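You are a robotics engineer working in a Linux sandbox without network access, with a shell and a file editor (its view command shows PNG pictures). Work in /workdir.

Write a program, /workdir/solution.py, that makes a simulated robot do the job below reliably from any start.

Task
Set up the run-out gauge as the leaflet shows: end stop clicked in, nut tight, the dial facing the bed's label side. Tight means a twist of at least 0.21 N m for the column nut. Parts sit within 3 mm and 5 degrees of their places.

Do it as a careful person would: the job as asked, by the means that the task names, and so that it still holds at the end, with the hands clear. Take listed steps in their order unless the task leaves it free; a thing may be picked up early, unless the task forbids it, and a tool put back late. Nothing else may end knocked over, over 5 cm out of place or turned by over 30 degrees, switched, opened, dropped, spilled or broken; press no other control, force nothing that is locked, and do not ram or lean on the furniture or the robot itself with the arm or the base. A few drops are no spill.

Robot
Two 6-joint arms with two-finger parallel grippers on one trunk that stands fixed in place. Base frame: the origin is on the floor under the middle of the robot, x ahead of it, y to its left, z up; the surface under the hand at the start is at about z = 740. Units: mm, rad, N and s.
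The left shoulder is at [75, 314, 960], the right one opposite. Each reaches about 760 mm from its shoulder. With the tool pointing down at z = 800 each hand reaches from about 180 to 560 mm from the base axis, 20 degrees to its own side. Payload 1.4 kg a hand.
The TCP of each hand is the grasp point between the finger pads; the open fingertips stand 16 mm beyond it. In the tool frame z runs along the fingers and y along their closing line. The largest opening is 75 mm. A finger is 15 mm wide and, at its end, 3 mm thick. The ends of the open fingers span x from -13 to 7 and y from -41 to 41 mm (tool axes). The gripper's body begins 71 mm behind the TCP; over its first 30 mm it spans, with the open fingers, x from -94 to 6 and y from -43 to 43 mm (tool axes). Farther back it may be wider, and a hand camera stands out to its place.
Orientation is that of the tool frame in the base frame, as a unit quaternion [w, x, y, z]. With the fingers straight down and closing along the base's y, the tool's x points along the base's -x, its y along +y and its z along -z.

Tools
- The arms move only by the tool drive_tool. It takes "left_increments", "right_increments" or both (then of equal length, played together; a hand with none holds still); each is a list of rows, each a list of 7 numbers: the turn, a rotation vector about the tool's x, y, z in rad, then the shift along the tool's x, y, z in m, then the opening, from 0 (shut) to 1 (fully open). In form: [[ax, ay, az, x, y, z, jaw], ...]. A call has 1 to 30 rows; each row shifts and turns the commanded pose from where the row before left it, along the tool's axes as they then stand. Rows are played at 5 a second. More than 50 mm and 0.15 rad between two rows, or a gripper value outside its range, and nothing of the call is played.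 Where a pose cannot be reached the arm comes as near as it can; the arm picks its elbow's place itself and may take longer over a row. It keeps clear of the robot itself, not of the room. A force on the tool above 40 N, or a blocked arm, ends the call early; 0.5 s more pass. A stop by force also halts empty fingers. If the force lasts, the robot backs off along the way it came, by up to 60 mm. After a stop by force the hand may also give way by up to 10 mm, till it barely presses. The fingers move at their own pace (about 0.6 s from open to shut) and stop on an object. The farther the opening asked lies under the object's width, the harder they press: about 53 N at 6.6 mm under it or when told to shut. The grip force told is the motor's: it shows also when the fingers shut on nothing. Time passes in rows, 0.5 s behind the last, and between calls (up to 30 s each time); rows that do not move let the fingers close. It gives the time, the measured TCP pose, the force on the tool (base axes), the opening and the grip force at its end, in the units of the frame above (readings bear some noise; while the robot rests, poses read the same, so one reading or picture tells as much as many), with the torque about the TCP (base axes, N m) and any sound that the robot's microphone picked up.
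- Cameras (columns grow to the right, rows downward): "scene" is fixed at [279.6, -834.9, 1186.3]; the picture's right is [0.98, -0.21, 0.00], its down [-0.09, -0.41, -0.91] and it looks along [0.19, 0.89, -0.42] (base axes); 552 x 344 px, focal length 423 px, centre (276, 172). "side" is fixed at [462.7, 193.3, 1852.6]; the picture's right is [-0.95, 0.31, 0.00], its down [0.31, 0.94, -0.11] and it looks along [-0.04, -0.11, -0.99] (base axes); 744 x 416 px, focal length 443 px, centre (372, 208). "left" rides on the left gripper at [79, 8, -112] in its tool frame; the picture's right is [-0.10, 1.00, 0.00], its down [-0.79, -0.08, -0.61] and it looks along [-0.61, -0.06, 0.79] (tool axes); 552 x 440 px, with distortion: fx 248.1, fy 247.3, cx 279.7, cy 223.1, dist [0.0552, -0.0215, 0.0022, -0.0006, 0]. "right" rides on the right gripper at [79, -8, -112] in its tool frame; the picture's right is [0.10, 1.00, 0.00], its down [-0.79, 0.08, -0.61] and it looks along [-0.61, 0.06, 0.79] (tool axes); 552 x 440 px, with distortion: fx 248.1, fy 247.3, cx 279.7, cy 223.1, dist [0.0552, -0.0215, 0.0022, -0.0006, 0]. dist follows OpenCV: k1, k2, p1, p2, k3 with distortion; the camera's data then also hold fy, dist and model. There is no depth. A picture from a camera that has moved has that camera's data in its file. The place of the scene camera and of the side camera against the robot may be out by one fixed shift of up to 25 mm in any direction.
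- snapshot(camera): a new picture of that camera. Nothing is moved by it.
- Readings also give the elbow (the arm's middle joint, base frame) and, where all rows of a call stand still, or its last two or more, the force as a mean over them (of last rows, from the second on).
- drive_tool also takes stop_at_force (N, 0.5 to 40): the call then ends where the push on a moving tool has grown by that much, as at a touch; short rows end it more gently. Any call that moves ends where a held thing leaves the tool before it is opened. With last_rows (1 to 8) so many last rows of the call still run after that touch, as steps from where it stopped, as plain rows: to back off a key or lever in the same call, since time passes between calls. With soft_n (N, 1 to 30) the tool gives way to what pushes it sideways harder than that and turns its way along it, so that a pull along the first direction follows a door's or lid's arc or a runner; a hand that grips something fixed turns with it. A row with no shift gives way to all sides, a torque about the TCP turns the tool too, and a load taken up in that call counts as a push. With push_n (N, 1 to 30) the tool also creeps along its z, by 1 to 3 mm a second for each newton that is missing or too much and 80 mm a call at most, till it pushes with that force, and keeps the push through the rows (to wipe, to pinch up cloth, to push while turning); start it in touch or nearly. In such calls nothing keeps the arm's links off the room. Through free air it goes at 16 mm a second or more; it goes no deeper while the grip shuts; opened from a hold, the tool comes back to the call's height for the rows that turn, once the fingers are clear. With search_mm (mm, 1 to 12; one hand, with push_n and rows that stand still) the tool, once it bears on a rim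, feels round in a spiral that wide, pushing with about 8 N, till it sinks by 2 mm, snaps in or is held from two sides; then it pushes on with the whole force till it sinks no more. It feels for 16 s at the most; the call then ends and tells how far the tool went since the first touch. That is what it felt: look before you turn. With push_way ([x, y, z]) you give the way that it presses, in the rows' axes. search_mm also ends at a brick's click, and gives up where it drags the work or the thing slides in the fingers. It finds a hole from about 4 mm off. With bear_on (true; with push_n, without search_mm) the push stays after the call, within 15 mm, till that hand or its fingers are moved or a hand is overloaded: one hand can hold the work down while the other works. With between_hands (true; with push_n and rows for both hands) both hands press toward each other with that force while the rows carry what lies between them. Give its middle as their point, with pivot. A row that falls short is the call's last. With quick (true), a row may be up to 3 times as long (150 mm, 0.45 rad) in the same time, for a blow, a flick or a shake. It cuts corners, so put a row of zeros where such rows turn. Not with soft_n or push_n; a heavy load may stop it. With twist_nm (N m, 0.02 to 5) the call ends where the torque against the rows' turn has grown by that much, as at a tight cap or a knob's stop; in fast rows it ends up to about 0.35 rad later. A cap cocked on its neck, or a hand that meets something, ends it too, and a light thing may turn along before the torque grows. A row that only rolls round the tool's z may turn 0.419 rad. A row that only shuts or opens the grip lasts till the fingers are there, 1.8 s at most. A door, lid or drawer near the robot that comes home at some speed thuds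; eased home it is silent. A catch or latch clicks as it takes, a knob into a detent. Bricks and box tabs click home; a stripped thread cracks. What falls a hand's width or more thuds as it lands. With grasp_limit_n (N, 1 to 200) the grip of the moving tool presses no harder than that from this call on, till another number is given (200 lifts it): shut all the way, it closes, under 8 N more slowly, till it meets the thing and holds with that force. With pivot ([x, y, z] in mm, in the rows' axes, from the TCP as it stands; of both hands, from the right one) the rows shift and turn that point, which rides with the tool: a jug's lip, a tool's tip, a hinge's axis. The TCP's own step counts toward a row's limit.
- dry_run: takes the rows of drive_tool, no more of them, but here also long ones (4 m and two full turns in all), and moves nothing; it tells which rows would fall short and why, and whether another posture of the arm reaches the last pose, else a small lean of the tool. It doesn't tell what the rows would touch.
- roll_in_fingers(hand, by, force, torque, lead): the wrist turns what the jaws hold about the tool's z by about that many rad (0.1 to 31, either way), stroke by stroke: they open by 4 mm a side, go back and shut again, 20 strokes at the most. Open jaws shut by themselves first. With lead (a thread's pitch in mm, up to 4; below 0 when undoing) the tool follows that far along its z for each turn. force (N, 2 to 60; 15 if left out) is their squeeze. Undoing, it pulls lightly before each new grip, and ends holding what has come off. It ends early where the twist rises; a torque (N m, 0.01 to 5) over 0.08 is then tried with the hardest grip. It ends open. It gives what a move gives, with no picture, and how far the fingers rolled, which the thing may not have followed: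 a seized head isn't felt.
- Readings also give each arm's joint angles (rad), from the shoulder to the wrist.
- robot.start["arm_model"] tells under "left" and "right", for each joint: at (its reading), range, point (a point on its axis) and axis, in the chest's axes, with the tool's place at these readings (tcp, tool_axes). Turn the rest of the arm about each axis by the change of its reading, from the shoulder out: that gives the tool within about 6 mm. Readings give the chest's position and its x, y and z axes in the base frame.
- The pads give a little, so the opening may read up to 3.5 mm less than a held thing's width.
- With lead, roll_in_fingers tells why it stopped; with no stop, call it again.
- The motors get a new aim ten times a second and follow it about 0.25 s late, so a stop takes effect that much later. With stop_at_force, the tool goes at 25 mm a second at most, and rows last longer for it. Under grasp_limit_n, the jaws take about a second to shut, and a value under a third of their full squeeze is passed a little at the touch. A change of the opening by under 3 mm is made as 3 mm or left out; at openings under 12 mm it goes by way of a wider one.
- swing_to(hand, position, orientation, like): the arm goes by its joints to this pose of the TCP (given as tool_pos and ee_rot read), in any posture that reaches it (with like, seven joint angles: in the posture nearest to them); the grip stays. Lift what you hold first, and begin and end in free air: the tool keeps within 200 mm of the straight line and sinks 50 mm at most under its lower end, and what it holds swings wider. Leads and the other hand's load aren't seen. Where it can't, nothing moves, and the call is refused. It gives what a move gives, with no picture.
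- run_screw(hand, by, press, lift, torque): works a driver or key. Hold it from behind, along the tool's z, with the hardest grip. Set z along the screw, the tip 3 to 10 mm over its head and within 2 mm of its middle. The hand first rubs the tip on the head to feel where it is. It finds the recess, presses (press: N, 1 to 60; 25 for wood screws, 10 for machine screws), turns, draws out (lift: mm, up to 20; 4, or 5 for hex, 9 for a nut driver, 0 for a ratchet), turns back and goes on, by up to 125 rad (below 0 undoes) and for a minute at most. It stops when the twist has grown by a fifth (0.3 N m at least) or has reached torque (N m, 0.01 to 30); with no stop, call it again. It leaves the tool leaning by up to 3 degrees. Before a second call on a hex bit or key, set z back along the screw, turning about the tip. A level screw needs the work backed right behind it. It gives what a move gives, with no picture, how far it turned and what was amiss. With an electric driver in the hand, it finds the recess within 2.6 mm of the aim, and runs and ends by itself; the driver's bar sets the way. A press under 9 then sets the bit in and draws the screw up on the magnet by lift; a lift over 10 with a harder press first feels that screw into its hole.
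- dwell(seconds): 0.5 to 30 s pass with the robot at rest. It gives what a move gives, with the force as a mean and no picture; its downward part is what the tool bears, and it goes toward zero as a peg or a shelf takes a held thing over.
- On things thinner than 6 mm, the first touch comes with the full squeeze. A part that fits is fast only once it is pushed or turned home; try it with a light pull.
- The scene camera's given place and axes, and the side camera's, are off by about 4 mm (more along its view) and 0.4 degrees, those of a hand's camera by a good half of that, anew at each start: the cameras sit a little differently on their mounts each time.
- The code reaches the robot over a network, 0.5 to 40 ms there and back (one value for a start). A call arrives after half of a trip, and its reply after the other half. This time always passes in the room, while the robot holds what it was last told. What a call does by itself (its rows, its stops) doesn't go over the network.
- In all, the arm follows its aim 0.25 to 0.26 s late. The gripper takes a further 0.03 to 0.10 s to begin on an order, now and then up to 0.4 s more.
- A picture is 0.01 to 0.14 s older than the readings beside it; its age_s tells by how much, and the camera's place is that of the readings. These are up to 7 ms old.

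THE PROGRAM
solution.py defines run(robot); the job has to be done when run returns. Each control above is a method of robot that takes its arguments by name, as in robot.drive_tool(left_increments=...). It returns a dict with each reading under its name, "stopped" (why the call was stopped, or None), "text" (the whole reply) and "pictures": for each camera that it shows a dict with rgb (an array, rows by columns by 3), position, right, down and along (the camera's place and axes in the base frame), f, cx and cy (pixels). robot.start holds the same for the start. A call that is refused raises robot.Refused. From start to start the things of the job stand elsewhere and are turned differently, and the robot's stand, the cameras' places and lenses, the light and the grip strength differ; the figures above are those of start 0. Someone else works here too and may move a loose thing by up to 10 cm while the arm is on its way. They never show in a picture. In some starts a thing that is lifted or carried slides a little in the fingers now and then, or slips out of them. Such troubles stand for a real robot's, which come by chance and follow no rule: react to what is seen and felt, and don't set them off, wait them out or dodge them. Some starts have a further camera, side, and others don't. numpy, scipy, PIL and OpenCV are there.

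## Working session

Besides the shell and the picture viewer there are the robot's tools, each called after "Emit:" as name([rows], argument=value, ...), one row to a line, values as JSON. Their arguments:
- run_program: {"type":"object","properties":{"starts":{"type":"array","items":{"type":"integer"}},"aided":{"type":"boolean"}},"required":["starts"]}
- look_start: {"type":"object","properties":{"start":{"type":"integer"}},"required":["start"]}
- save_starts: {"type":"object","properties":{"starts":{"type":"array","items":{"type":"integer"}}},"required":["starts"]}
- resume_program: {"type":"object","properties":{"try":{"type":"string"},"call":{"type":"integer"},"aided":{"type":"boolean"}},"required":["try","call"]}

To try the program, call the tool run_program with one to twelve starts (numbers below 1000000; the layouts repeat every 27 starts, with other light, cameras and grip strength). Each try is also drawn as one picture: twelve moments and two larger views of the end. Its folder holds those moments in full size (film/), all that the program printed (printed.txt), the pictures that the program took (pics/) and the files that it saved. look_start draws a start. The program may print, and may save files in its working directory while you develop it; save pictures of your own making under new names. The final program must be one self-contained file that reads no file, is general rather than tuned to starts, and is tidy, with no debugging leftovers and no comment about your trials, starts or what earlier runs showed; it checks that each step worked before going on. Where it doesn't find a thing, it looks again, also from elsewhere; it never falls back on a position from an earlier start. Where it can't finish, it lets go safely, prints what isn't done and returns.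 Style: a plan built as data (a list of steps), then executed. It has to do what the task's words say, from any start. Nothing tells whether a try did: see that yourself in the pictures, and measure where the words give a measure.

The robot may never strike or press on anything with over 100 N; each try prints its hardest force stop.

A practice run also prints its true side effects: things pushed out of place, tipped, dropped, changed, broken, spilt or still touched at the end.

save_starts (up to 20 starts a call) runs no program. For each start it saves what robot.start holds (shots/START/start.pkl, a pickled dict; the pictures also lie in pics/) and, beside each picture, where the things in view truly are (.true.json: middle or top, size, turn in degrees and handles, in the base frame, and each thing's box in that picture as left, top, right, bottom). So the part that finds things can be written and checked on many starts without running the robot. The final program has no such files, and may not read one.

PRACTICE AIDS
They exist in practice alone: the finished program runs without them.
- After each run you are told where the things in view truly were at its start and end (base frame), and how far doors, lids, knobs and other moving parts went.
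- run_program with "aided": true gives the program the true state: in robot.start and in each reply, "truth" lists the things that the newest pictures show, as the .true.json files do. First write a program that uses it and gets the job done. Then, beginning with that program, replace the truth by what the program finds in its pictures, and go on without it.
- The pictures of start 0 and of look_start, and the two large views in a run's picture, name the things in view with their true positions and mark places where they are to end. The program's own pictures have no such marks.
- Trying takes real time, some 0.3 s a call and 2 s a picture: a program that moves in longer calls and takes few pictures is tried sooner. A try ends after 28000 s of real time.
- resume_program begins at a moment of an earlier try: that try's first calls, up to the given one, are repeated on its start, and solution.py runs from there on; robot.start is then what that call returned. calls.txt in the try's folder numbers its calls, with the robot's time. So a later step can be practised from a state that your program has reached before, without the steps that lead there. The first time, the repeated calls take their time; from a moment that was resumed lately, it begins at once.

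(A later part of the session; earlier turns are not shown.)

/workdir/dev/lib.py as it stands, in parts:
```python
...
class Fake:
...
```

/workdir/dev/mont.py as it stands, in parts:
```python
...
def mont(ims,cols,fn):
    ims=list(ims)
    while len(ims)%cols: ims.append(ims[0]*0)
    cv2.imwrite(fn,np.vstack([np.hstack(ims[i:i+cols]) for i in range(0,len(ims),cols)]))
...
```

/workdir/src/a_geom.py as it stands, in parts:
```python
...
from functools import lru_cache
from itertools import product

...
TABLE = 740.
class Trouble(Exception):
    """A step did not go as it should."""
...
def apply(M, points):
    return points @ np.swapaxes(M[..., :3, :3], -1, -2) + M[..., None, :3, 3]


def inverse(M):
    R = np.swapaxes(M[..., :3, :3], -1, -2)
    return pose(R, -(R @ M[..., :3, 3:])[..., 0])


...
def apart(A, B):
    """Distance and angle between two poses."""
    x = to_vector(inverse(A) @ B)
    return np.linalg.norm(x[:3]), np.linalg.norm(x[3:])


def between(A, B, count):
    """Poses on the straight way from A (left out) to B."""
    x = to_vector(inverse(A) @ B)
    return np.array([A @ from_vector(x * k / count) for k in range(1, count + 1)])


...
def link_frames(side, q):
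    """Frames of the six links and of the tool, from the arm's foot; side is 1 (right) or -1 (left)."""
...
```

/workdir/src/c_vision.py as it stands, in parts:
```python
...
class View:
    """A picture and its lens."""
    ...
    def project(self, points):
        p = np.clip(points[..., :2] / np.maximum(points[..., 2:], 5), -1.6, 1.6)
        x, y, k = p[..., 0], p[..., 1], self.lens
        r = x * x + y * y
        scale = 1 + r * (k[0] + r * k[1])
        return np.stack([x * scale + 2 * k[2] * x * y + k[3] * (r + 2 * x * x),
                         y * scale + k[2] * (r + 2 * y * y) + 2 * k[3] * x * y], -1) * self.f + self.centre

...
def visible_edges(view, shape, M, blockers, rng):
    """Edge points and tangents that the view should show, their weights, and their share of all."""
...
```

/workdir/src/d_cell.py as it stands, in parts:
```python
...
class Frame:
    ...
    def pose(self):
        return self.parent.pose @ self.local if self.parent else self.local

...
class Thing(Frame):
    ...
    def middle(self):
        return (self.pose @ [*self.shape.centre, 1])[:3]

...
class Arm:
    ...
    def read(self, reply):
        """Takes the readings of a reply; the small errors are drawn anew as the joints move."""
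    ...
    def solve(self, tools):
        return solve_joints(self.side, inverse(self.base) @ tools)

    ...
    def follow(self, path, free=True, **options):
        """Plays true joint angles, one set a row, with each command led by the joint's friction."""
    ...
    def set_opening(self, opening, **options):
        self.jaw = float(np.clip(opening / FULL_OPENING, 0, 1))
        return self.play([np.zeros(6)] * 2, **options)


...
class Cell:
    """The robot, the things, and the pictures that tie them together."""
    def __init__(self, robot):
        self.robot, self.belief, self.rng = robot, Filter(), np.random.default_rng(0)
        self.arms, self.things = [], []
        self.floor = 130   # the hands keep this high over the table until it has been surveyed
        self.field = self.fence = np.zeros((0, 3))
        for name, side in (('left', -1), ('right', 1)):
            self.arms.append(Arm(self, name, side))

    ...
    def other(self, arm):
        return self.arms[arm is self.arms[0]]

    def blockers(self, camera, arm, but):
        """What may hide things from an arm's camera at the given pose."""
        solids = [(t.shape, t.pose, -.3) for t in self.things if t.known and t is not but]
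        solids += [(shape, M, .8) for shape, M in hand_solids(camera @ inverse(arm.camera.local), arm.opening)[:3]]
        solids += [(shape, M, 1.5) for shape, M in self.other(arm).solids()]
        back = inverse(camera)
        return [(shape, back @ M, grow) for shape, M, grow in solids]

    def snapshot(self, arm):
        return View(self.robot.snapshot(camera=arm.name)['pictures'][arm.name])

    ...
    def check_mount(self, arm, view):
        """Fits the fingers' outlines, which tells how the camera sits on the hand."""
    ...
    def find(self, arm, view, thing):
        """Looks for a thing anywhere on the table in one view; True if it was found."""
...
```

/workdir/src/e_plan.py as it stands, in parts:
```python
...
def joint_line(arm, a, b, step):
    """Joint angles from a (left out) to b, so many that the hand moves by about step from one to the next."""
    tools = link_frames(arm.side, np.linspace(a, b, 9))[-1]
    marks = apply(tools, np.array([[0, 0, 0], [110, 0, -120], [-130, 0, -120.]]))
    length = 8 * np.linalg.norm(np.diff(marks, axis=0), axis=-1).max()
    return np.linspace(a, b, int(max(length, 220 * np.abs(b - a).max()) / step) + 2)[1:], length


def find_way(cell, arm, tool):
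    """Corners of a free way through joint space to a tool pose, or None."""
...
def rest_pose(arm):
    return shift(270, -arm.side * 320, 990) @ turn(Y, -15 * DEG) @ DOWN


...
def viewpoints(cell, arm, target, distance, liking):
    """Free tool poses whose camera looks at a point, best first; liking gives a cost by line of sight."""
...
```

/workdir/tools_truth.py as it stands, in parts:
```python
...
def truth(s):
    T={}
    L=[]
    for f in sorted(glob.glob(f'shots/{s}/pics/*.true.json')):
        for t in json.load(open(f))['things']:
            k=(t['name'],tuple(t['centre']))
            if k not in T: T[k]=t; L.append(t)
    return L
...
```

```bash
cd /workdir; cat src/e_plan.py; cat dev/lib.py dev/p1.py dev/p2.py dev/harness.py dev/mont.py tools_truth.py
```

```text
# ------------------------------------------------------------------------------------------- planning

ROOM = 25.   # a clearance beyond this is as good as any
POST = Shape(9).rod(110, 0, 300).done()


def placed(balls, poses):
    return np.concatenate([apply(poses, balls[:, :3]), np.broadcast_to(balls[:, 3:], (len(poses), len(balls), 1))], -1)


def skin_balls(shape, step, radius):
    return np.pad(shape.skin(step), ((0, 0), (0, 1)), constant_values=radius)


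def gaps(balls, solids):
    """The least gap between each set of balls and the solids."""
    least = np.full(len(balls), ROOM)
    low, high = balls[..., :3].min(1), balls[..., :3].max(1)
    for shape, M in solids:
        corners = apply(M, np.array(box(*zip(shape.low, shape.high))))
        sets = np.flatnonzero(((low < corners.max(0) + ROOM) & (high > corners.min(0) - ROOM)).all(1))
        points = apply(inverse(M), balls[sets, :, :3])
        k, i = np.nonzero(((points > shape.low - ROOM) & (points < shape.high + ROOM)).all(-1))
        for part in np.array_split(np.arange(len(k)), len(k) // 20000 + 1) if len(k) else ():
            np.minimum.at(least, sets[k[part]], shape.gap(points[k[part], i[part]]) - balls[sets[k[part]], i[part], 3])
    return least


def clearance(cell, arm, balls, ignore=(), other=False):
    """The least gap from each set of balls to the table, the things, the unseen surroundings and the robot."""
    if not len(balls):
        return np.zeros(0)
    solids = [(t.shape, t.pose) for t in cell.things if t.known and t not in ignore and t is not arm.held]
    solids += [(TRUNK, HERE)] + [(POST, a.foot) for a in cell.arms] + (cell.other(arm).solids() if other else [])
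    height = balls[..., 2] - TABLE
    outside = (balls[..., :2] @ cell.fence[:, :2].T + cell.fence[:, 2]).max(-1, initial=-1e3)
    free = np.minimum(height - cell.floor, np.maximum(75 + height / 4 - outside, height - 310)) - balls[..., 3]
    return np.minimum(free.min(1), gaps(balls, solids))


def way_clearance(cell, arm, joints, ignore=()):
    """The clearance of the whole arm, with what it holds, at each set of joint angles."""
    frames = [arm.base @ F for F in link_frames(arm.side, joints)]
    balls = [placed(hand_balls(round(arm.opening)), frames[-1])]
    balls += [placed(skin_balls(LINKS[k], 40, 8), frames[k]) for k in (2, 3)]
    if arm.held:
        balls.append(placed(skin_balls(arm.held.shape, 8, 0), frames[-1] @ arm.held.local))
    return clearance(cell, arm, np.concatenate(balls, 1), ignore, True)


def joint_line(arm, a, b, step):
    """Joint angles from a (left out) to b, so many that the hand moves by about step from one to the next."""
    tools = link_frames(arm.side, np.linspace(a, b, 9))[-1]
    marks = apply(tools, np.array([[0, 0, 0], [110, 0, -120], [-130, 0, -120.]]))
    length = 8 * np.linalg.norm(np.diff(marks, axis=0), axis=-1).max()
    return np.linspace(a, b, int(max(length, 220 * np.abs(b - a).max()) / step) + 2)[1:], length


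def find_way(cell, arm, tool):
    """Corners of a free way through joint space to a tool pose, or None."""
    ends = np.array([arm.joints, arm.solve(tool)])
    tools = arm.base @ link_frames(arm.side, ends)[-1]
    end_room = way_clearance(cell, arm, ends)
    if end_room[1] < 2:
        return None

    @lru_cache(None)
    def is_free(a, b):
        joints = joint_line(arm, np.array(a), np.array(b), 16)[0]
        points = (arm.base @ link_frames(arm.side, joints)[-1])[:, :3, 3]
        need = (end_room - 2 + .12 * np.linalg.norm(points[:, None] - tools[:, :3, 3], axis=-1)).min(1)
        return (way_clearance(cell, arm, joints) > np.minimum(need, 18)).all()

    def exits(M):
        inward = unit((arm.foot[:3, 3] - M[:3, 3]) * [1, 1, 0])
        poses = np.array([pose(p=up * Z + near * inward) @ M @ shift(z=-back) for up, near, back in (
            (50, 0, 0), (0, 0, 70), (60, 20, 50), (130, 30, 0), (110, 110, 0), (180, 90, 0), (20, 90, 40))])
        return [()] + [(tuple(q),) for q in arm.solve(poses[np.isfinite(arm.strain(poses))])]

    rest = arm.solve(rest_pose(arm))
    middles = [(), (tuple(rest),)] + [(tuple(np.clip(q, JOINT_LOW + .2, JOINT_HIGH - .2)),) for q in
                                      (ends.mean(0) + rest) / 2 + cell.rng.normal(0, .3, (6, 6))]
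    first, last = [(tuple(q),) for q in ends]
    leave = [a for a in exits(tools[0]) if not a or is_free(*first, *a)]
    arrive = [b for b in exits(tools[1]) if not b or is_free(*b, *last)]
    ways = [first + a + middle + b + last for a, middle, b in product(leave, middles, arrive)]
    for way in sorted(ways, key=lambda way: np.linalg.norm(np.diff(way, axis=0), axis=1).sum() + .15 * len(way)):
        if all(is_free(a, b) for a, b in zip(way, way[1:])):
            return np.array(way)
    return None


def rest_pose(arm):
    return shift(270, -arm.side * 320, 990) @ turn(Y, -15 * DEG) @ DOWN


SIGHT = np.array([-np.sin(18 * DEG), 0, np.cos(18 * DEG)])   # where the camera's view is free, tool axes
ATTITUDES = combine(spins(Z, 18), turn(Y, np.arange(0, -80, -12) * DEG), DOWN, turn(Z, np.arange(-75, 76, 25) * DEG))


def viewpoints(cell, arm, target, distance, liking):
    """Free tool poses whose camera looks at a point, best first; liking gives a cost by line of sight."""
    sights, tools, costs = ATTITUDES[:, :3, :3] @ SIGHT, [], []
    for scale, cost in ((1, 0), (1.25, .5), (1.6, 1.2)):
        tools.append(pose(p=target - sights * distance * scale) @ ATTITUDES @ pose(p=-arm.camera.local[:3, 3]))
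        moved = np.linalg.norm(arm.solve(tools[-1]) - arm.joints, axis=1)
        costs.append(cost + liking(sights) + .5 * arm.strain(tools[-1]) + .15 * moved)
    tools, costs = np.concatenate(tools), np.concatenate(costs)
    order = np.argsort(costs)[:min(400, np.isfinite(costs).sum())]
    for batch in np.array_split(order, len(order) // 25 + 1) if len(order) else ():
        yield from tools[batch[way_clearance(cell, arm, arm.solve(tools[batch])) > 15]]


@dataclass
class Move:
    """What to do next with a part: a grip on it (in its frame), and where it is to be first."""
    what: str   # 'pick', 'fit', 'set down' or 'hand over'
    cost: float
    arm: Arm = None
    tool: np.ndarray = None
    width: float = 0
    place: np.ndarray = None


class Route:
    """The cheapest way to get a part to its goal: in one grip, or with set-downs or a hand-over."""
    SET_DOWN, HAND_OVER = 2.5, 4.
    IN_THE_AIR = combine(shift((340, 410, 410), (0, -70, 70), (940, 970, 970)),
                         pose(Rotation.random(700, random_state=1).as_matrix()))

    def __init__(self, cell, thing, goal, depth):
        self.cell, self.thing, self.kind, self.depth = cell, thing, thing.kind, depth
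        self.goals = goal @ self.kind.symmetry
        self.to_go = {arm: self.stance(arm, self.goals, self.kind.tools, self.kind.widths, depth).min(1)
                      + self.kind.costs for arm in cell.arms}
        self.stations = None

    def stance(self, arm, places, tools, widths, depth):
        """Costs of gripping or letting go, by grip and by the part's place."""
        tools = (places[None] @ tools[:, None]).reshape(-1, 4, 4)
        widths, cost = np.repeat(widths, len(places)), arm.strain(tools)
        low = apply(tools, np.array([[7, 0, 16], [-94, 0, -38], [106, 0, -100]]))[..., 2].min(1) < TABLE
        cost[low | (tools[:, 2, 2] > .2)] = np.inf
        k = np.flatnonzero(np.isfinite(cost))
        cost[k] += .3 * (arm.strain(shift(z=depth + 15) @ tools[k]) + arm.strain(tools[k] @ shift(z=-50)))
        cost[k] += (np.arccos(np.clip(-tools[k, 2, 2], -1, 1)) / (45 * DEG)) ** 2
        for width in np.unique(widths):
            k, room = np.flatnonzero(np.isfinite(cost) & (widths == width)), ROOM
            for opening, up, back in ((opening_for(width), 0, 0), (width, 0, 0), (opening_for(width), 0, 30)):
                balls = placed(hand_balls(opening), shift(z=up) @ tools[k] @ shift(z=-back))
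                room = np.minimum(room, clearance(self.cell, arm, balls, [self.thing]))
                cost[k[room < 1.2]] = np.inf
                k, room = k[room >= 1.2], room[room >= 1.2]
            cost[k] += 2 / room
        return cost.reshape(-1, len(places))

    def free_spots(self):
        """A few places on the table, among the things, with the most room round them."""
        x, y = np.meshgrid(np.arange(220, 620, 12), np.arange(-420, 520, 12))
        spots = np.c_[x.ravel(), y.ravel(), np.full(x.size, TABLE + 6)]
        room = np.minimum(85, 45 + self.kind.shape.radius - (spots[:, :2] @ self.cell.field[:, :2].T
                                                             + self.cell.field[:, 2]).max(1) * 2)
        for other in self.cell.things:
            if other.known and other is not self.thing:
                room = np.minimum(room, other.shape.gap(apply(inverse(other.pose), spots)))
        chosen = []
        for arm, reach in product(self.cell.arms, (290, 420)):
            worth = room - .12 * np.abs(np.linalg.norm(spots[:, :2] - arm.foot[:2, 3], axis=1) - reach)
            best = np.argmax(np.where(room > self.kind.shape.radius + 8, worth, -1e3))
            if room[best] > self.kind.shape.radius + 8:
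                chosen.append(spots[best] * [1, 1, 0])
        return np.unique(chosen, axis=0).reshape(-1, 3)

    def add_stations(self):
        """Lets the cost to go of every grip profit from setting the part down and taking it anew."""
        kind, self.stations = self.kind, np.zeros((0, 4, 4))
        rests = [pose(p=-apply(M, kind.shape.centre[None])[0] * [1, 1, 0]) @ M for M in kind.stands]
        if rests:
            self.stations = combine(pose(p=self.free_spots()), spins(Z, 18), rests)
        if len(self.stations):
            at = {arm: self.stance(arm, self.stations, kind.tools, kind.widths, 5) + .3 * kind.costs[:, None]
                  for arm in self.cell.arms}
            for _ in range(2):
                self.from_station = np.min([(at[arm] + self.to_go[arm][:, None]).min(0) for arm in at], 0)
                for arm in at:
                    self.to_go[arm] = np.minimum(self.to_go[arm], self.SET_DOWN + (at[arm] + self.from_station).min(1))

    def hand_overs(self, giver, tools, widths):
        """For each of the giver's grips, the best hand-over."""
        taker, kind = self.cell.other(giver), self.kind
        best = np.argsort(self.to_go[taker])[:max(12, 160 // len(kind.symmetry))]
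        best = best[np.isfinite(self.to_go[taker][best])]
        if not len(best):
            return [Move('hand over', np.inf)] * len(tools)
        takes, grips = combine(kind.symmetry, kind.tools[best]), np.tile(best, len(kind.symmetry))
        places = self.IN_THE_AIR @ pose(p=-kind.shape.centre)
        take_cost = np.array([taker.strain(places @ take) for take in takes]) + self.to_go[taker][grips, None]
        moves = []
        for tool, width in zip(tools, widths):
            cost = take_cost + giver.strain(places @ tool)
            room = np.zeros(len(takes))
            for wide in np.unique(kind.widths[grips]):
                k = np.flatnonzero((kind.widths[grips] == wide) & np.isfinite(cost.min(1)))
                if len(k):
                    room[k] = np.min([gaps(placed(hand_balls(a), takes[k]), hand_solids(tool, b)) for a, b in (
                        (opening_for(wide), width), (wide, opening_for(width)), (wide, width))], 0)
            cost += np.where(room > 4, 10 / np.maximum(room, 4), np.inf)[:, None] + self.HAND_OVER
            moves.append(Move('hand over', np.inf))
            for k, s in zip(*np.unravel_index(np.argsort(cost, None)[:15], cost.shape)):
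                if np.isfinite(cost[k, s]) and self.can_meet(giver, places[s] @ tool, places[s] @ takes[k]):
                    moves[-1] = Move('hand over', cost[k, s], taker, takes[k], kind.widths[grips[k]], places[s])
                    break
        return moves

    def can_meet(self, giver, give, take):
        """Whether both hands have room at these poses and can back off from them."""
        for arm, tool in ((giver, give), (self.cell.other(giver), take)):
            tools = tool @ shift(z=(0, -70))
            if not np.isfinite(arm.strain(tools)).all() or clearance(
                    self.cell, arm, placed(hand_balls(FULL_OPENING), tools), [self.thing]).min() < 18:
                return False
        return True

    def pick(self):
        """The grip to begin with."""
        kind, places, moves = self.kind, self.thing.pose @ self.kind.symmetry, []
        lift = self.depth if self.thing.parent else 5
        cost = {arm: self.stance(arm, places, kind.tools, kind.widths, lift) + .5 * kind.costs[:, None]
                for arm in self.cell.arms}

        def move(arm, grip, to_go):
            return Move('pick', cost[arm][grip].min() + to_go, arm,
                        kind.symmetry[cost[arm][grip].argmin()] @ kind.tools[grip], kind.widths[grip])

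        def best():
            for arm in cost:
                grip = np.argmin(cost[arm].min(1) + self.to_go[arm])
                moves.append(move(arm, grip, self.to_go[arm][grip]))
            return min(moves, key=lambda m: m.cost)

        if best().cost > self.SET_DOWN + 3.5:
            self.add_stations()
        if best().cost > self.HAND_OVER + 5:
            for arm in cost:
                grips = np.argsort(cost[arm].min(1))[:24]
                grips = grips[np.isfinite(cost[arm].min(1)[grips])]
                for grip, over in zip(grips, self.hand_overs(arm, kind.tools[grips], kind.widths[grips])):
                    moves.append(move(arm, grip, over.cost))
        return best()

    def carry(self, arm, width):
        """Where to take the part from the grip that the arm has on it."""
        tool, widths = inverse(self.thing.local)[None], np.array([width])
        cost = self.stance(arm, self.goals, tool, widths, self.depth)[0]
        moves = [Move('fit', cost.min(), arm, place=self.goals[cost.argmin()])]
        if moves[0].cost > self.SET_DOWN + 4:
            if self.stations is None:
                self.add_stations()
            if len(self.stations):
                places = combine(self.stations, self.kind.symmetry[:2])
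                cost = self.stance(arm, places, tool, widths, 5)[0] + self.SET_DOWN
                cost += np.repeat(self.from_station, len(places) // len(self.stations))
                moves.append(Move('set down', cost.min(), arm, place=places[cost.argmin()]))
        if min(m.cost for m in moves) > self.HAND_OVER + 4:
            moves += self.hand_overs(arm, tool, widths)
        return min(moves, key=lambda m: m.cost)

import sys,pickle,time,glob
for f in sorted(glob.glob('/workdir/src/[a-f]_*.py')): exec(compile(open(f).read(),f,'exec'))
sys.path.insert(0,'/workdir'); sys.path.insert(0,'/workdir/dev')
from tools_truth import truth
from mont import mont
np.set_printoptions(precision=2,suppress=True,linewidth=200)
class Fake:
    def __init__(s,n): s.start=pickle.load(open(f'/workdir/shots/{n}/start.pkl','rb'))
def truth_cell(n):
    cell=Cell(Fake(n)); N={'gauge bed':BED,'roller stand':STAND,'nylon roller holder':RACK,'nylon gauge holder':HOLDER,'dial arm':DIAL_ARM,'column nut':NUT,'small dial indicator':DIAL,'nylon bar rest':REST}
    for t in truth(n):
        if t['name'] in N:
            k=N[t['name']]; M=shift(*t['centre'][:2])@turn(Z,t['yaw']*DEG)
            if k is DIAL: M=M@shift(y=-12)@DIAL.stands[1]@(turn(Z,np.pi) if n%27 in(19,22) else HERE)
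            else: M=M@k.stands[0]
            th=cell.add(k,None,M); th.lost=False
            if k is RACK:
                for y in (-69,-23,23,69): cell.add(ROLLER,th,shift(0,y,35)@ALONG_X)
            if k is HOLDER: cell.add(COLUMN,th,shift(z=42)); cell.add(STOP,th,shift(-62,0,42))
            if k is REST: cell.add(BAR,th,shift(z=24.5)@ALONG_X)
    cell.fence_in(); return cell
exec(open('/workdir/dev/lib.py').read())
print([(k.name,len(k.tools)) for k in (STAND,ROLLER,STOP,COLUMN,BAR,DIAL_ARM,NUT,DIAL)])
STEPS=[(STAND,[shift(x,-22,18) for x in(-75,75)],10),(ROLLER,[shift(x,-22+y,53)@ALONG_X for x in(-75,75) for y in(16.5,-16.5)],22),(STOP,[shift(-128.5,-22,18)],12),(COLUMN,[shift(0,36,46)],27),
 (BAR,[shift(0,-22,65.2)@ALONG_X],8),(DIAL_ARM,[shift(0,7,94.5)],31),(NUT,[shift(0,36,108.5)],17),(DIAL,[shift(0,-22,108.5)],38)]
def tilt(M): return np.arccos(-M[2,2])/DEG
for n in map(int,sys.argv[1:]):
    t0=time.time(); cell=truth_cell(n); bed=[t for t in cell.things if t.kind is BED][0]; out=[]
    for kind,goals,depth in STEPS:
        for g in goals:
            cand=[t for t in cell.things if t.kind is kind and not t.fitted]
            if not cand: out.append('none'); continue
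            th=cand[0]; s=kind.name.split()[-1][:3]+':'
            for it in range(5):
                r=Route(cell,th,bed.pose@g,depth)
                if not isinstance(th.parent,Arm):
                    m=r.pick()
                    if not np.isfinite(m.cost): s+='FAIL'; break
                    s+='%s%.0f(%.0f)'%(m.arm.name[0].upper(),tilt(th.pose@m.tool),m.cost); arm,w=m.arm,m.width; th.put(arm,inverse(m.tool),0); arm.held=th
                m=r.carry(arm,w); arm.held=None
                if not np.isfinite(m.cost): s+='FAIL2'; break
                if m.what=='fit': s+='>%.0f'%tilt(m.place@inverse(th.local)); break
                if m.what=='set down': s+='_'; th.put(None,m.place,0)
                else: s+='H'; arm,w=m.arm,m.width; th.put(arm,inverse(m.tool),0); arm.held=th
            th.put(bed,g,0); th.fitted=True; out.append(s)
    print(n,' '.join(out),'%.0fs'%(time.time()-t0),flush=True)
exec(open('/workdir/dev/lib.py').read())
for n in range(27):
    cell=truth_cell(n); out=[]
    for th in cell.things:
        if th.kind in (DIAL_ARM,DIAL,NUT,STAND):
            d=[np.linalg.norm(th.middle[:2]-a.foot[:2,3]) for a in cell.arms]; a=cell.arms[int(np.argmin(d))]
            if min(d)<545: continue
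            v=th.middle[:2]-a.foot[:2,3]; ax=th.pose[:3,1] if th.kind is not DIAL else -th.pose[:3,2]
            r=Route.__new__(Route); r.cell,r.thing,r.kind=cell,th,th.kind
            c=r.stance(a,th.pose@th.kind.symmetry,th.kind.tools,th.kind.widths,5)
            out.append('%s r=%.0f at %s ang %.0f n=%d min %.1f'%(th.kind.name,min(d),th.middle[:2].round(),(np.degrees(np.arctan2(ax[1],ax[0])-np.arctan2(v[1],v[0]))+180)%360-180,np.isfinite(c).sum(),c.min()))
    if out: print(n,' | '.join(out))
import pickle, time
class Dev:
    def __init__(s,robot):
        s.robot=robot; s.r=robot.start; s.log=[]; s.jaw={'left':1.,'right':1.}
    def q(s,h): return joints(s.r,h)
    def pose(s,h): return pose(s.r,h)
    def play(s,h,poses,jaw=None,start=None,**kw):
        if jaw is not None: s.jaw[h]=jaw
        M=s.pose(h) if start is None else start; rows=[]
        for N in poses:
            d=np.linalg.inv(M)@N; M=N
            rows.append([float(x) for x in (*Rot.from_matrix(d[:3,:3]).as_rotvec(),*(d[:3,3]/1000),s.jaw[h])])
        for i in range(0,len(rows),30):
            s.r=s.robot.drive_tool(**{h+'_increments':rows[i:i+30]},**kw)
            if s.r['stopped']: print('STOP',s.r['stopped']); break
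        return s.r
    def line(s,h,M,step=35,jaw=None,n=None,**kw):
        A=s.pose(h); rv=Rot.from_matrix(A[:3,:3].T@M[:3,:3]).as_rotvec(); d=M[:3,3]-A[:3,3]
        n=n or int(max(1,np.ceil(np.linalg.norm(d)/step),np.ceil(np.linalg.norm(rv)/0.13)))
        return s.play(h,[T(A[:3,:3]@Rot.from_rotvec(rv*k/n).as_matrix(),A[:3,3]+d*k/n) for k in range(1,n+1)],jaw,**kw)
    def swing(s,h,M,jaw=None):
        a=ik(h,s.pose(h)); b=ik(h,M)
        if a is None: a=s.q(h)
        if margin(h,M)<0.02: print('unreachable',M[:3,3]); return None
        for n in range(1,200):
            P=[fk(h,a+(b-a)*k/n) for k in range(n+1)]
            if all(np.linalg.norm(A[:3,3]-B[:3,3])<42 and Rot.from_matrix(A[:3,:3].T@B[:3,:3]).magnitude()<0.14 for A,B in zip(P,P[1:])): break
        return s.play(h,P[1:],jaw)
    def err(s,h,M):
        A=s.pose(h); return np.r_[A[:3,3]-M[:3,3],Rot.from_matrix(A[:3,:3]@M[:3,:3].T).as_rotvec()/D]
    def snap(s,c,tag=''):
        p=s.robot.snapshot(camera=c)
        s.log.append(dict(cam=c,pic=p['pictures'][c],r={k:v for k,v in s.r.items() if k not in('pictures','text','truth','arm_model')},tag=tag,truth=p.get('truth')))
        return p['pictures'][c]
    def save(s): pickle.dump(s.log,open('log.pkl','wb'))
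def look_pose(target,az,tilt,dist,up=22):
    """tool pose whose camera sees target 'up' degrees off the tool's z"""
    R=Rz(az*D)@Ry(-tilt*D)@DOWN
    return T(R,np.array(target,float)-R@(np.array([79,0,-112.])+dist*np.array([-np.sin(up*D),0,np.cos(up*D)])))
def aim(h,target,az,tilt,dist,up=22,roll=0):
    R=Rz(az*D)@Ry(-tilt*D)@DOWN@Rz(roll*D)
    return T(R,np.array(target,float)-R@(CAM[h]+dist*np.array([-np.sin(up*D),0,np.cos(up*D)])))
import pickle,sys,cv2,numpy as np
def mont(ims,cols,fn):
    ims=list(ims)
    while len(ims)%cols: ims.append(ims[0]*0)
    cv2.imwrite(fn,np.vstack([np.hstack(ims[i:i+cols]) for i in range(0,len(ims),cols)]))
if __name__=='__main__':
    L=pickle.load(open(sys.argv[1]+'/log.pkl','rb')); tags=sys.argv[2].split(','); x0,y0,x1,y1,k,cols=map(float,sys.argv[3].split(','))
    ims=[]
    for i,e in enumerate(L):
        if e['tag'] in tags or str(i) in tags:
            im=cv2.resize(e['pic']['rgb'][int(y0):int(y1),int(x0):int(x1),::-1],None,fx=k,fy=k,interpolation=cv2.INTER_CUBIC)
            if len(sys.argv)>4: im=(255*(im/255.)**float(sys.argv[4])).astype(np.uint8)
            cv2.putText(im,str(i),(5,20),0,0.7,(0,255,255),2); ims.append(im)
    mont(ims,int(cols),'v/t.png')
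import json,glob,sys
def truth(s):
    T={}
    L=[]
    for f in sorted(glob.glob(f'shots/{s}/pics/*.true.json')):
        for t in json.load(open(f))['things']:
            k=(t['name'],tuple(t['centre']))
            if k not in T: T[k]=t; L.append(t)
    return L
if __name__=='__main__':
  for s in range(0,30):
    L=truth(s)
    print('---',s)
    for t in sorted(L,key=lambda t:t['name']): print('  ',t['name'],t['centre'],t['size'],t['yaw'],t['tilt'])
```

View /workdir/start0/pics/000_side.png

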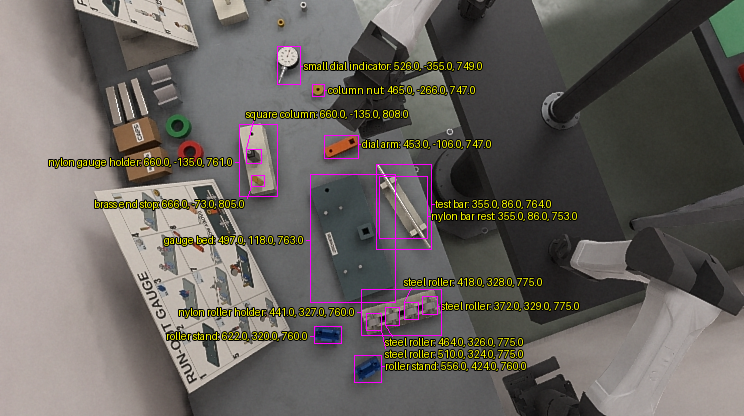

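View /workdir/start0/pics/000_scene.png

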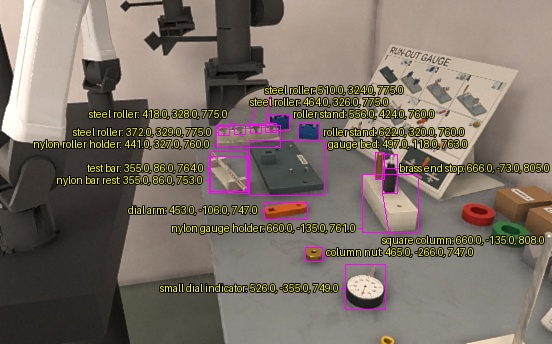

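```bash
cd /workdir
cat > dev/draw.py <<'E'
def overlay(cell,arm,view,k=2,fits=None,things=None,crop=None,gamma=1):
    im=cv2.resize((255*(view.image/255)**gamma).astype(np.uint8)[...,::-1],None,fx=k,fy=k,interpolation=cv2.INTER_CUBIC).copy()
    rng=np.random.default_rng(1)
    for t in things or cell.things:
        if not t.known: continue
        M=inverse(arm.camera.pose)@t.pose
        if (M@[*t.shape.centre,1])[2]<10: continue
        p,_,_=visible_edges(view,t.shape,M,cell.blockers(arm.camera.pose,arm,t),rng)
        if not len(p): continue
        uv=(view.project(apply(M,p))+.5)*k
        for u,v in uv.astype(int): im[v,u]=(0,255,0) if k<2.5 else im[v,u]
        if k>=2.5:
            for u,v in uv.astype(int): im[v:v+2,u:u+2]=(0,255,0)
        if fits and fits.get(t): cv2.putText(im,'%.2f'%fits[t].found,tuple(uv.min(0).astype(int)),0,.4,(0,255,255),1)
    if crop is not None: im=im[crop[1]*k:crop[3]*k,crop[0]*k:crop[2]*k]
    return im
E
cat >> dev/lib.py <<'E'
exec(open('/workdir/dev/draw.py').read())
NAMES={'gauge bed':BED,'roller stand':STAND,'nylon roller holder':RACK,'nylon gauge holder':HOLDER,'dial arm':DIAL_ARM,'column nut':NUT,'small dial indicator':DIAL,'nylon bar rest':REST}
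E
cat > dev/t1.py <<'E'
exec(open('/workdir/dev/lib.py').read())
ims=[]
for n in map(int,sys.argv[1:]):
    t0=time.time(); cell=Cell(Fake(n)); T=[t for t in truth(n) if t['name'] in NAMES]
    for k in (BED,RACK,HOLDER,REST,STAND,STAND,DIAL,DIAL_ARM,NUT): cell.add(k)
    out=[]
    for arm in cell.arms:
        view=View(cell.robot.start['pictures'][arm.name]); cell.check_mount(arm,view)
        for th in cell.things:
            if th.lost and cell.find(arm,view,th):
                d=[np.linalg.norm(np.array(t['centre'][:2])-th.middle[:2]) for t in T if NAMES[t['name']] is th.kind]
                out.append('%s:%s %.0f'%(arm.name[0],th.kind.name,min(d,default=-1)))
        ims.append(overlay(cell,arm,view,1))
    print(n,out,'%.1fs'%(time.time()-t0),flush=True)
mont(ims[:12],3,'v/t.png')
E
export OMP_NUM_THREADS=1; python dev/t1.py 0 1 2 3 4 5
```

```text
0 ['l:roller stand 20', 'r:bar rest 10', 'r:roller stand 18', 'r:dial 31', 'r:dial arm 3', 'r:column nut 3'] 3.9s
1 ['l:bed 12', 'l:roller stand 11', 'r:roller rack 13', 'r:bar rest 8', 'r:column nut 4'] 3.1s
2 ['l:bar rest 23', 'l:roller stand 14', 'l:roller stand 14', 'r:bed 12', 'r:dial 44', 'r:dial arm 10', 'r:column nut 12'] 3.6s
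3 ['l:bed 14', 'l:roller stand 5', 'l:dial arm 18', 'l:column nut 19', 'r:bar rest 7', 'r:roller stand 9'] 3.8s
4 ['l:roller stand 10', 'l:roller stand 14', 'r:dial arm 5', 'r:column nut 9'] 2.9s
5 ['l:bed 10', 'l:roller rack 9', 'l:holder 17', 'l:bar rest 6', 'l:roller stand 11', 'l:roller stand 10', 'l:column nut 11', 'r:dial 16'] 2.9s
```

View /workdir/v/t.png

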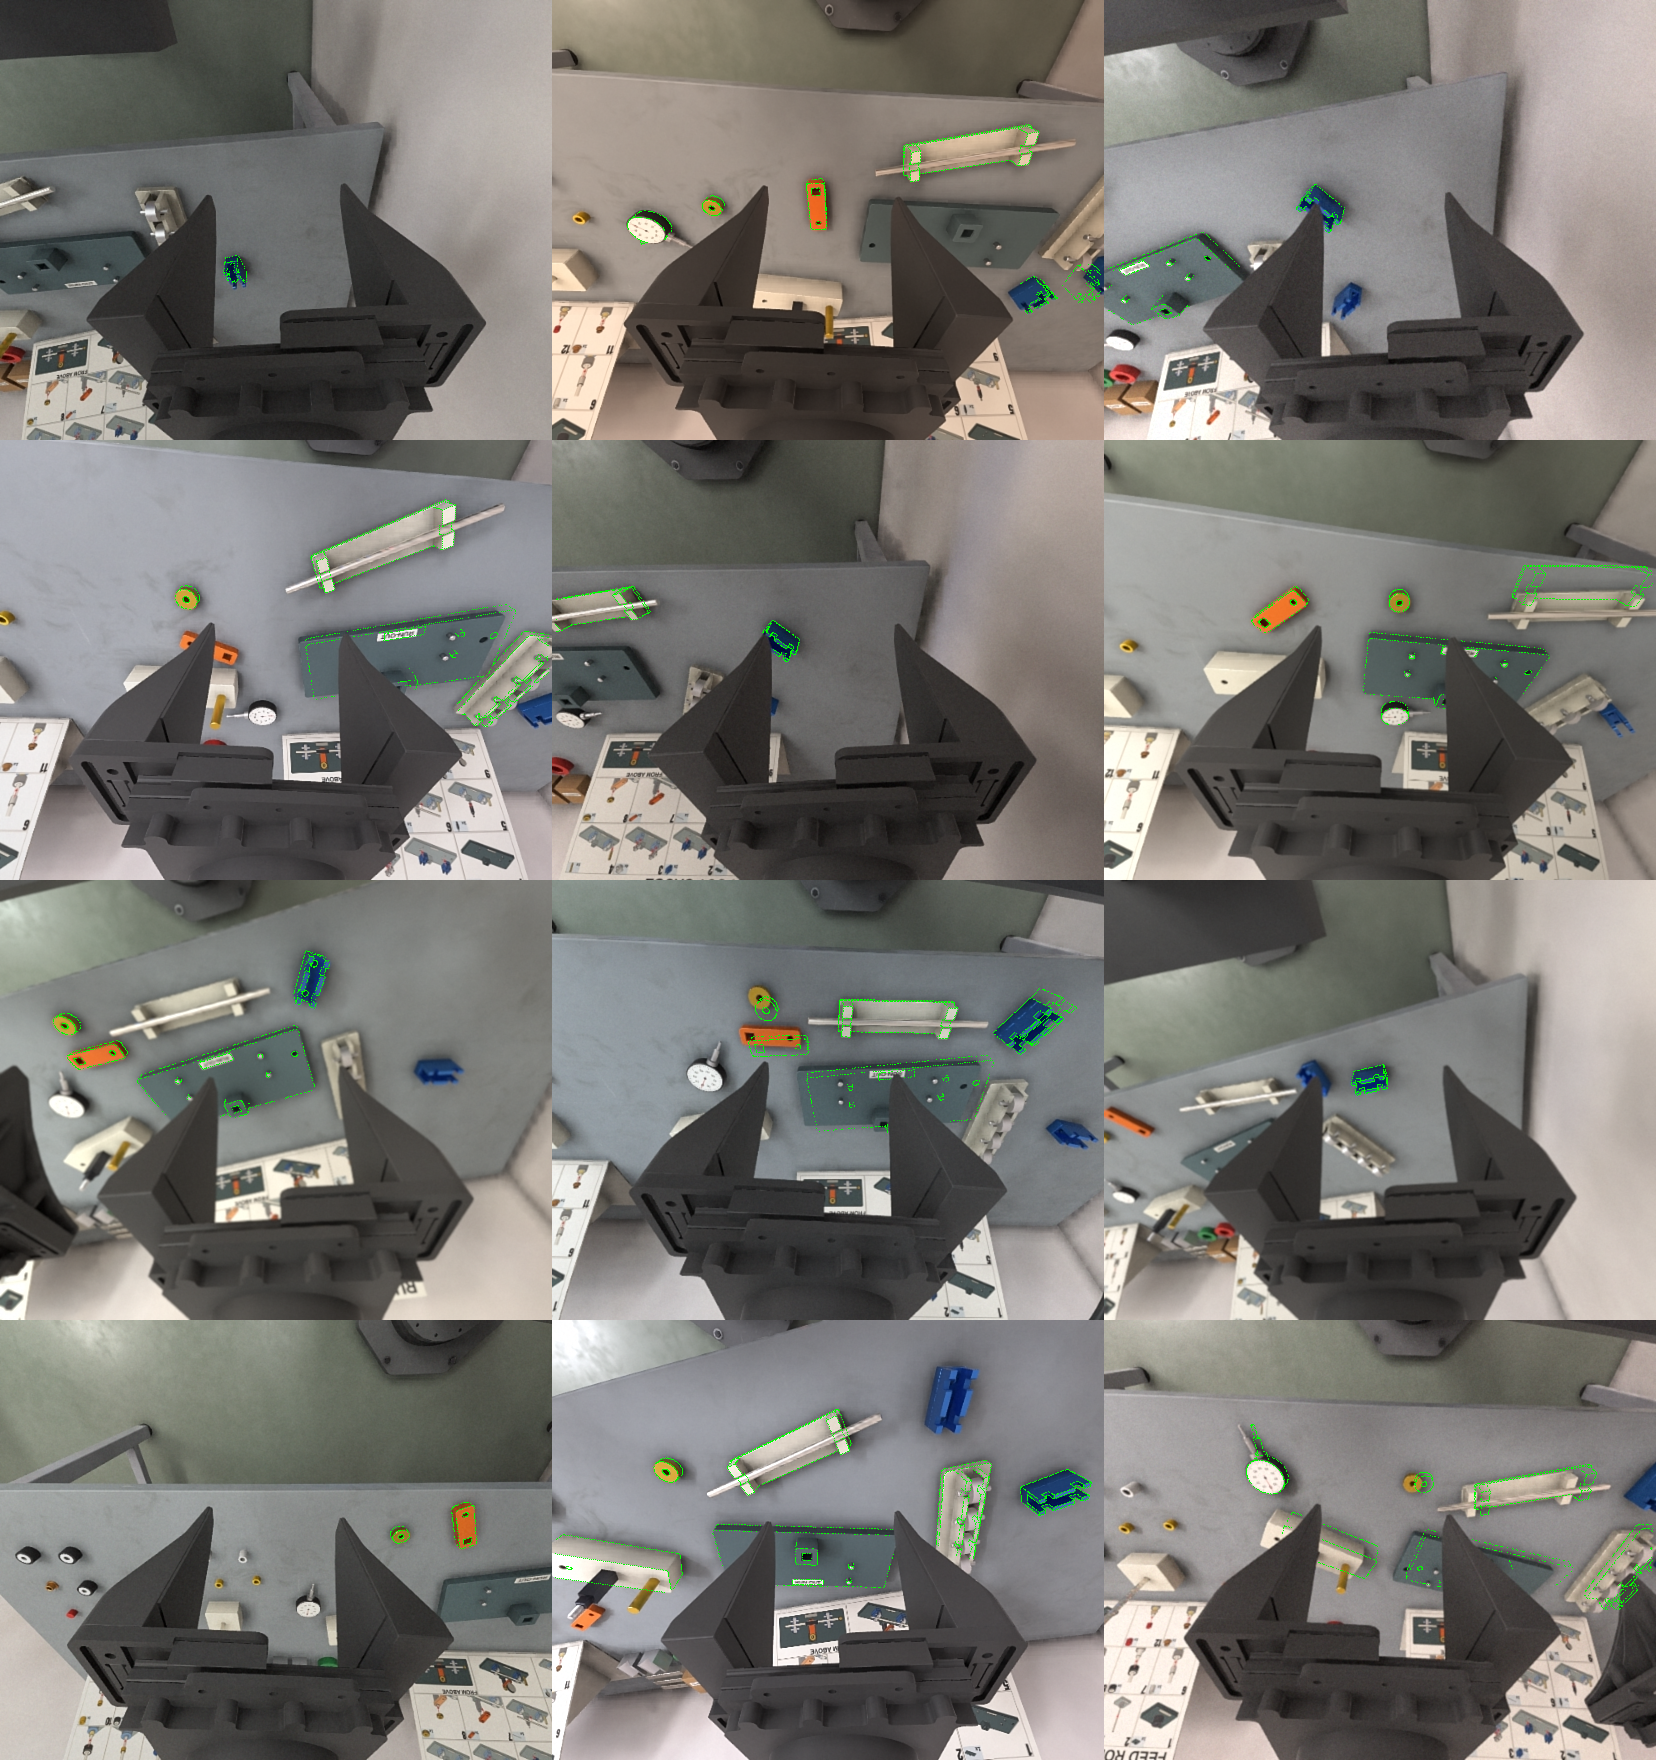

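```bash
cd /workdir; df -h . | tail -1; ls runs/009_start1 runs/009_start1/pics | head -30; cat runs/009_start1/calls.txt | head -5
python - <<'E'
import re
p='src/e_plan.py'; s=open(p).read()
old=s[s.index('def joint_line'):s.index('def find_way')]
new='''def joint_line(arm, a, b, step):
    """Joint angles from a (left out) to b, so many that the hand moves by step at most from one to the next."""
    tools = link_frames(arm.side, np.linspace(a, b, 9))[-1]
    length = 8 * max(max(distance, 260 * angle) for distance, angle in map(apart, tools, tools[1:]))
    return np.linspace(a, b, int(max(length, 220 * np.abs(b - a).max()) / step) + 2)[1:]


'''
s=s.replace(old,new).replace("np.array(b), 16)[0]","np.array(b), 16)")
open(p,'w').write(s)
p='src/d_cell.py'; s=open(p).read()
s=s.replace("""        self.field = self.fence = np.zeros((0, 3))
""","""        self.field = self.fence = ConvexHull(box((-100, 470), (-470, 560))).equations
""")
open(p,'w').write(s)
E
cat > src/f_move.py <<'E'


# --------------------------------------------------------------------------------------------- motion

def travel(cell, arm, tool):
    """Takes the hand through free air to a pose; the other hand makes room if it has to."""
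    way = find_way(cell, arm, tool)
    if way is None and not cell.other(arm).held and park(cell, cell.other(arm)):
        way = find_way(cell, arm, tool)
    if way is None:
        raise Trouble(f'no free way for the {arm.name} hand')
    follow_way(arm, way)


def follow_way(arm, way):
    legs = [np.r_[joint_line(arm, a, b, 30), [b]] for a, b in zip(way, way[1:])]
    stopped = arm.follow(np.vstack(legs))['stopped']
    if stopped:
        raise Trouble(f'the {arm.name} arm was stopped on its way: {stopped}')


def park(cell, arm):
    """Takes a hand to its resting place; True if it has moved."""
    way = find_way(cell, arm, rest_pose(arm)) if apart(arm.pose, rest_pose(arm))[0] > 30 else None
    if way is not None:
        follow_way(arm, way)
    return way is not None


def line(arm, tool, step=12, **options):
    """Moves the hand straight to a pose, by step mm a row."""
    distance, angle = apart(arm.pose, tool)
    return arm.follow(arm.solve(between(arm.pose, tool, int(max(distance, 260 * angle) / step) + 1)), **options)


def settle(arm, tool, within=.5):
    """Repeats a move until the readings agree with the pose."""
    for _ in range(5):
        distance, angle = apart(arm.pose, tool)
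        if max(distance, 60 * angle) < within:
            break
        line(arm, tool)


def look_at(cell, arm, target, distance, liking):
    """Points an arm's camera at a target; False if there is no way to."""
    for tool in islice(viewpoints(cell, arm, target, distance, liking), 4):
        way = find_way(cell, arm, tool)
        if way is not None:
            follow_way(arm, way)
            return True
    return False


def from_above(sights):
    return 6 * (1 + sights[:, 2])
E
sed -i 's/^from itertools import product/from itertools import islice, product/' src/a_geom.py
cat > dev/hooks.py <<'E'


# ======================= dev hooks
import pickle, os, time, traceback, builtins
np.set_printoptions(precision=2,suppress=True,linewidth=200)
exec(open('/workdir/dev/draw.py').read())
class Logged:
    def __init__(s,robot):
        s.robot=robot; s.start=robot.start; s.Refused=robot.Refused; s.n=0; s.f=open('log.pkl','wb'); s.last=robot.start; s.truth=robot.start.get('truth'); s.dump('start',{},robot.start)
    def dump(s,name,kw,r):
        r=dict(r)
        if r.get('pictures'): r['pictures']={c:{**p,'rgb':cv2.imencode('.png',p['rgb'])[1]} for c,p in r['pictures'].items() if c in('left','right')}
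        pickle.dump((name,kw,r),s.f); s.f.flush()
    def __getattr__(s,name):
        def call(**kw):
            r=getattr(s.robot,name)(**kw); s.n+=1; s.dump(name,kw,r)
            if name!='snapshot': s.last=r
            elif r.get('truth'): s.truth=r['truth']
            return r
        return call
E
cat > build.sh <<'E'
#!/bin/bash
cd /workdir
if [ -n "$1" ]; then cat src/[a-z]_*.py dev/hooks.py "$1" > solution.py; else cat src/[a-z]_*.py > solution.py; fi
python -m py_compile solution.py
E
chmod +x build.sh
cat > dev/s1.py <<'E'
def run(robot):
    robot=Logged(robot); cell=Cell(robot)
    for arm in cell.arms: arm.set_opening(30)
    for arm in cell.arms: park(cell,arm)
    for arm in cell.arms:
        for x,y in ((340,330),(560,330),(580,90),(340,90)):
            t=time.time(); ok=look_at(cell,arm,np.array([x,-arm.side*y+40,TABLE]),340,from_above)
            print(arm.name,x,y,ok,arm.pose[:3,3],arm.pose[:3,2],'%.1f'%(time.time()-t))
            cell.snapshot(arm)
        park(cell,arm)
    print('done')
    print('.');print('.')
E
sed -i 's/\[a-f\]_/[a-z]_/' dev/lib.py; ./build.sh dev/s1.py
```

```text
/dev/vda        252G  1.7G   80G   3% /
runs/009_start1:
calls.txt
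film
film.png
fr.npy
pics
printed.txt
solution.py

runs/009_start1/pics:
000_left.json
000_left.png
000_right.json
000_right.png
000_scene.json
000_scene.png
000_side.json
000_side.png
1 3.0 s drive_tool
2 4.7 s drive_tool
3 5.4 s drive_tool
4 6.1 s drive_tool
5 6.8 s drive_tool
```

Emit:
run_program(starts=[1])

```text
start 1: the program ran to its end; ended at 27 s after 18 calls; force stops 0; side effects: none; picture: runs/010_start1/film.png
truly, at the start (base frame, mm): gauge bed middle [492.0, 10.0, 763.0], turned -75.0 degrees; roller stand middle [367.0, 344.0, 760.0], turned 126.0 degrees; roller stand middle [575.0, 335.0, 760.0], turned -137.0 degrees; steel roller middle [450.0, 227.0, 775.0], turned -93.0 degrees; steel roller middle [496.0, 224.0, 775.0], turned -93.0 degrees; steel roller middle [542.0, 221.0, 775.0], turned -93.0 degrees; steel roller middle [588.0, 219.0, 775.0], turned -93.0 degrees; square column middle [576.0, -323.0, 808.0], turned -87.0 degrees; test bar middle [331.0, -70.0, 764.0], turned -62.0 degrees; dial arm middle [501.0, -282.0, 747.0], turned -20.0 degrees; small dial indicator middle [653.0, -210.0, 749.0], turned 13.0 degrees; brass end stop middle [574.0, -261.0, 805.0], turned -87.0 degrees; column nut middle [418.0, -306.0, 747.0], turned 24.0 degrees; nylon bar rest middle [331.0, -70.0, 753.0], turned -62.0 degrees; nylon gauge holder middle [576.0, -323.0, 761.0], turned -87.0 degrees; nylon roller holder middle [519.0, 223.0, 760.0], turned -93.0 degrees
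truly, at the end (base frame, mm): gauge bed middle [492.0, 10.0, 763.0], turned -75.0 degrees; roller stand middle [367.0, 344.0, 760.0], turned 126.0 degrees; roller stand middle [575.0, 335.0, 760.0], turned -137.0 degrees; steel roller middle [450.0, 227.0, 775.0], turned -93.0 degrees; steel roller middle [496.0, 224.0, 775.0], turned -93.0 degrees; steel roller middle [542.0, 221.0, 775.0], turned -93.0 degrees; steel roller middle [588.0, 219.0, 775.0], turned -93.0 degrees; square column middle [576.0, -323.0, 808.0], turned -87.0 degrees; test bar middle [331.0, -70.0, 764.0], turned -62.0 degrees; dial arm middle [501.0, -282.0, 747.0], turned -20.0 degrees; small dial indicator middle [653.0, -210.0, 749.0], turned 13.0 degrees; brass end stop middle [574.0, -261.0, 805.0], turned -87.0 degrees; column nut middle [418.0, -306.0, 747.0], turned 24.0 degrees; nylon bar rest middle [331.0, -70.0, 753.0], turned -62.0 degrees; nylon roller holder middle [519.0, 223.0, 760.0], turned -93.0 degrees; nylon gauge holder middle [576.0, -323.0, 761.0], turned -87.0 degrees
left 340 330 True [384.46 328.52 942.78] [-0.19  0.07 -0.98] 1.7
left 560 330 True [517.09 341.61 946.03] [ 0.21  0.   -0.98] 0.7
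left 580 90 True [524.05 152.11 941.56] [ 0.2  -0.   -0.98] 2.9
left 340 90 True [354.3  181.32 951.39] [-0.16 -0.13 -0.98] 1.0
right 340 330 True [ 369.44 -235.65  944.08] [-0.17 -0.13 -0.98] 1.2
right 560 330 True [ 518.57 -262.4   949.71] [ 0.22 -0.   -0.98] 0.8
right 580 90 True [496.16 -86.4  933.68] [ 0.31  0.26 -0.92] 1.2
right 340 90 True [315.19 -37.24 951.77] [ 0.    0.01 -1.  ] 0.8
done
.
.
```

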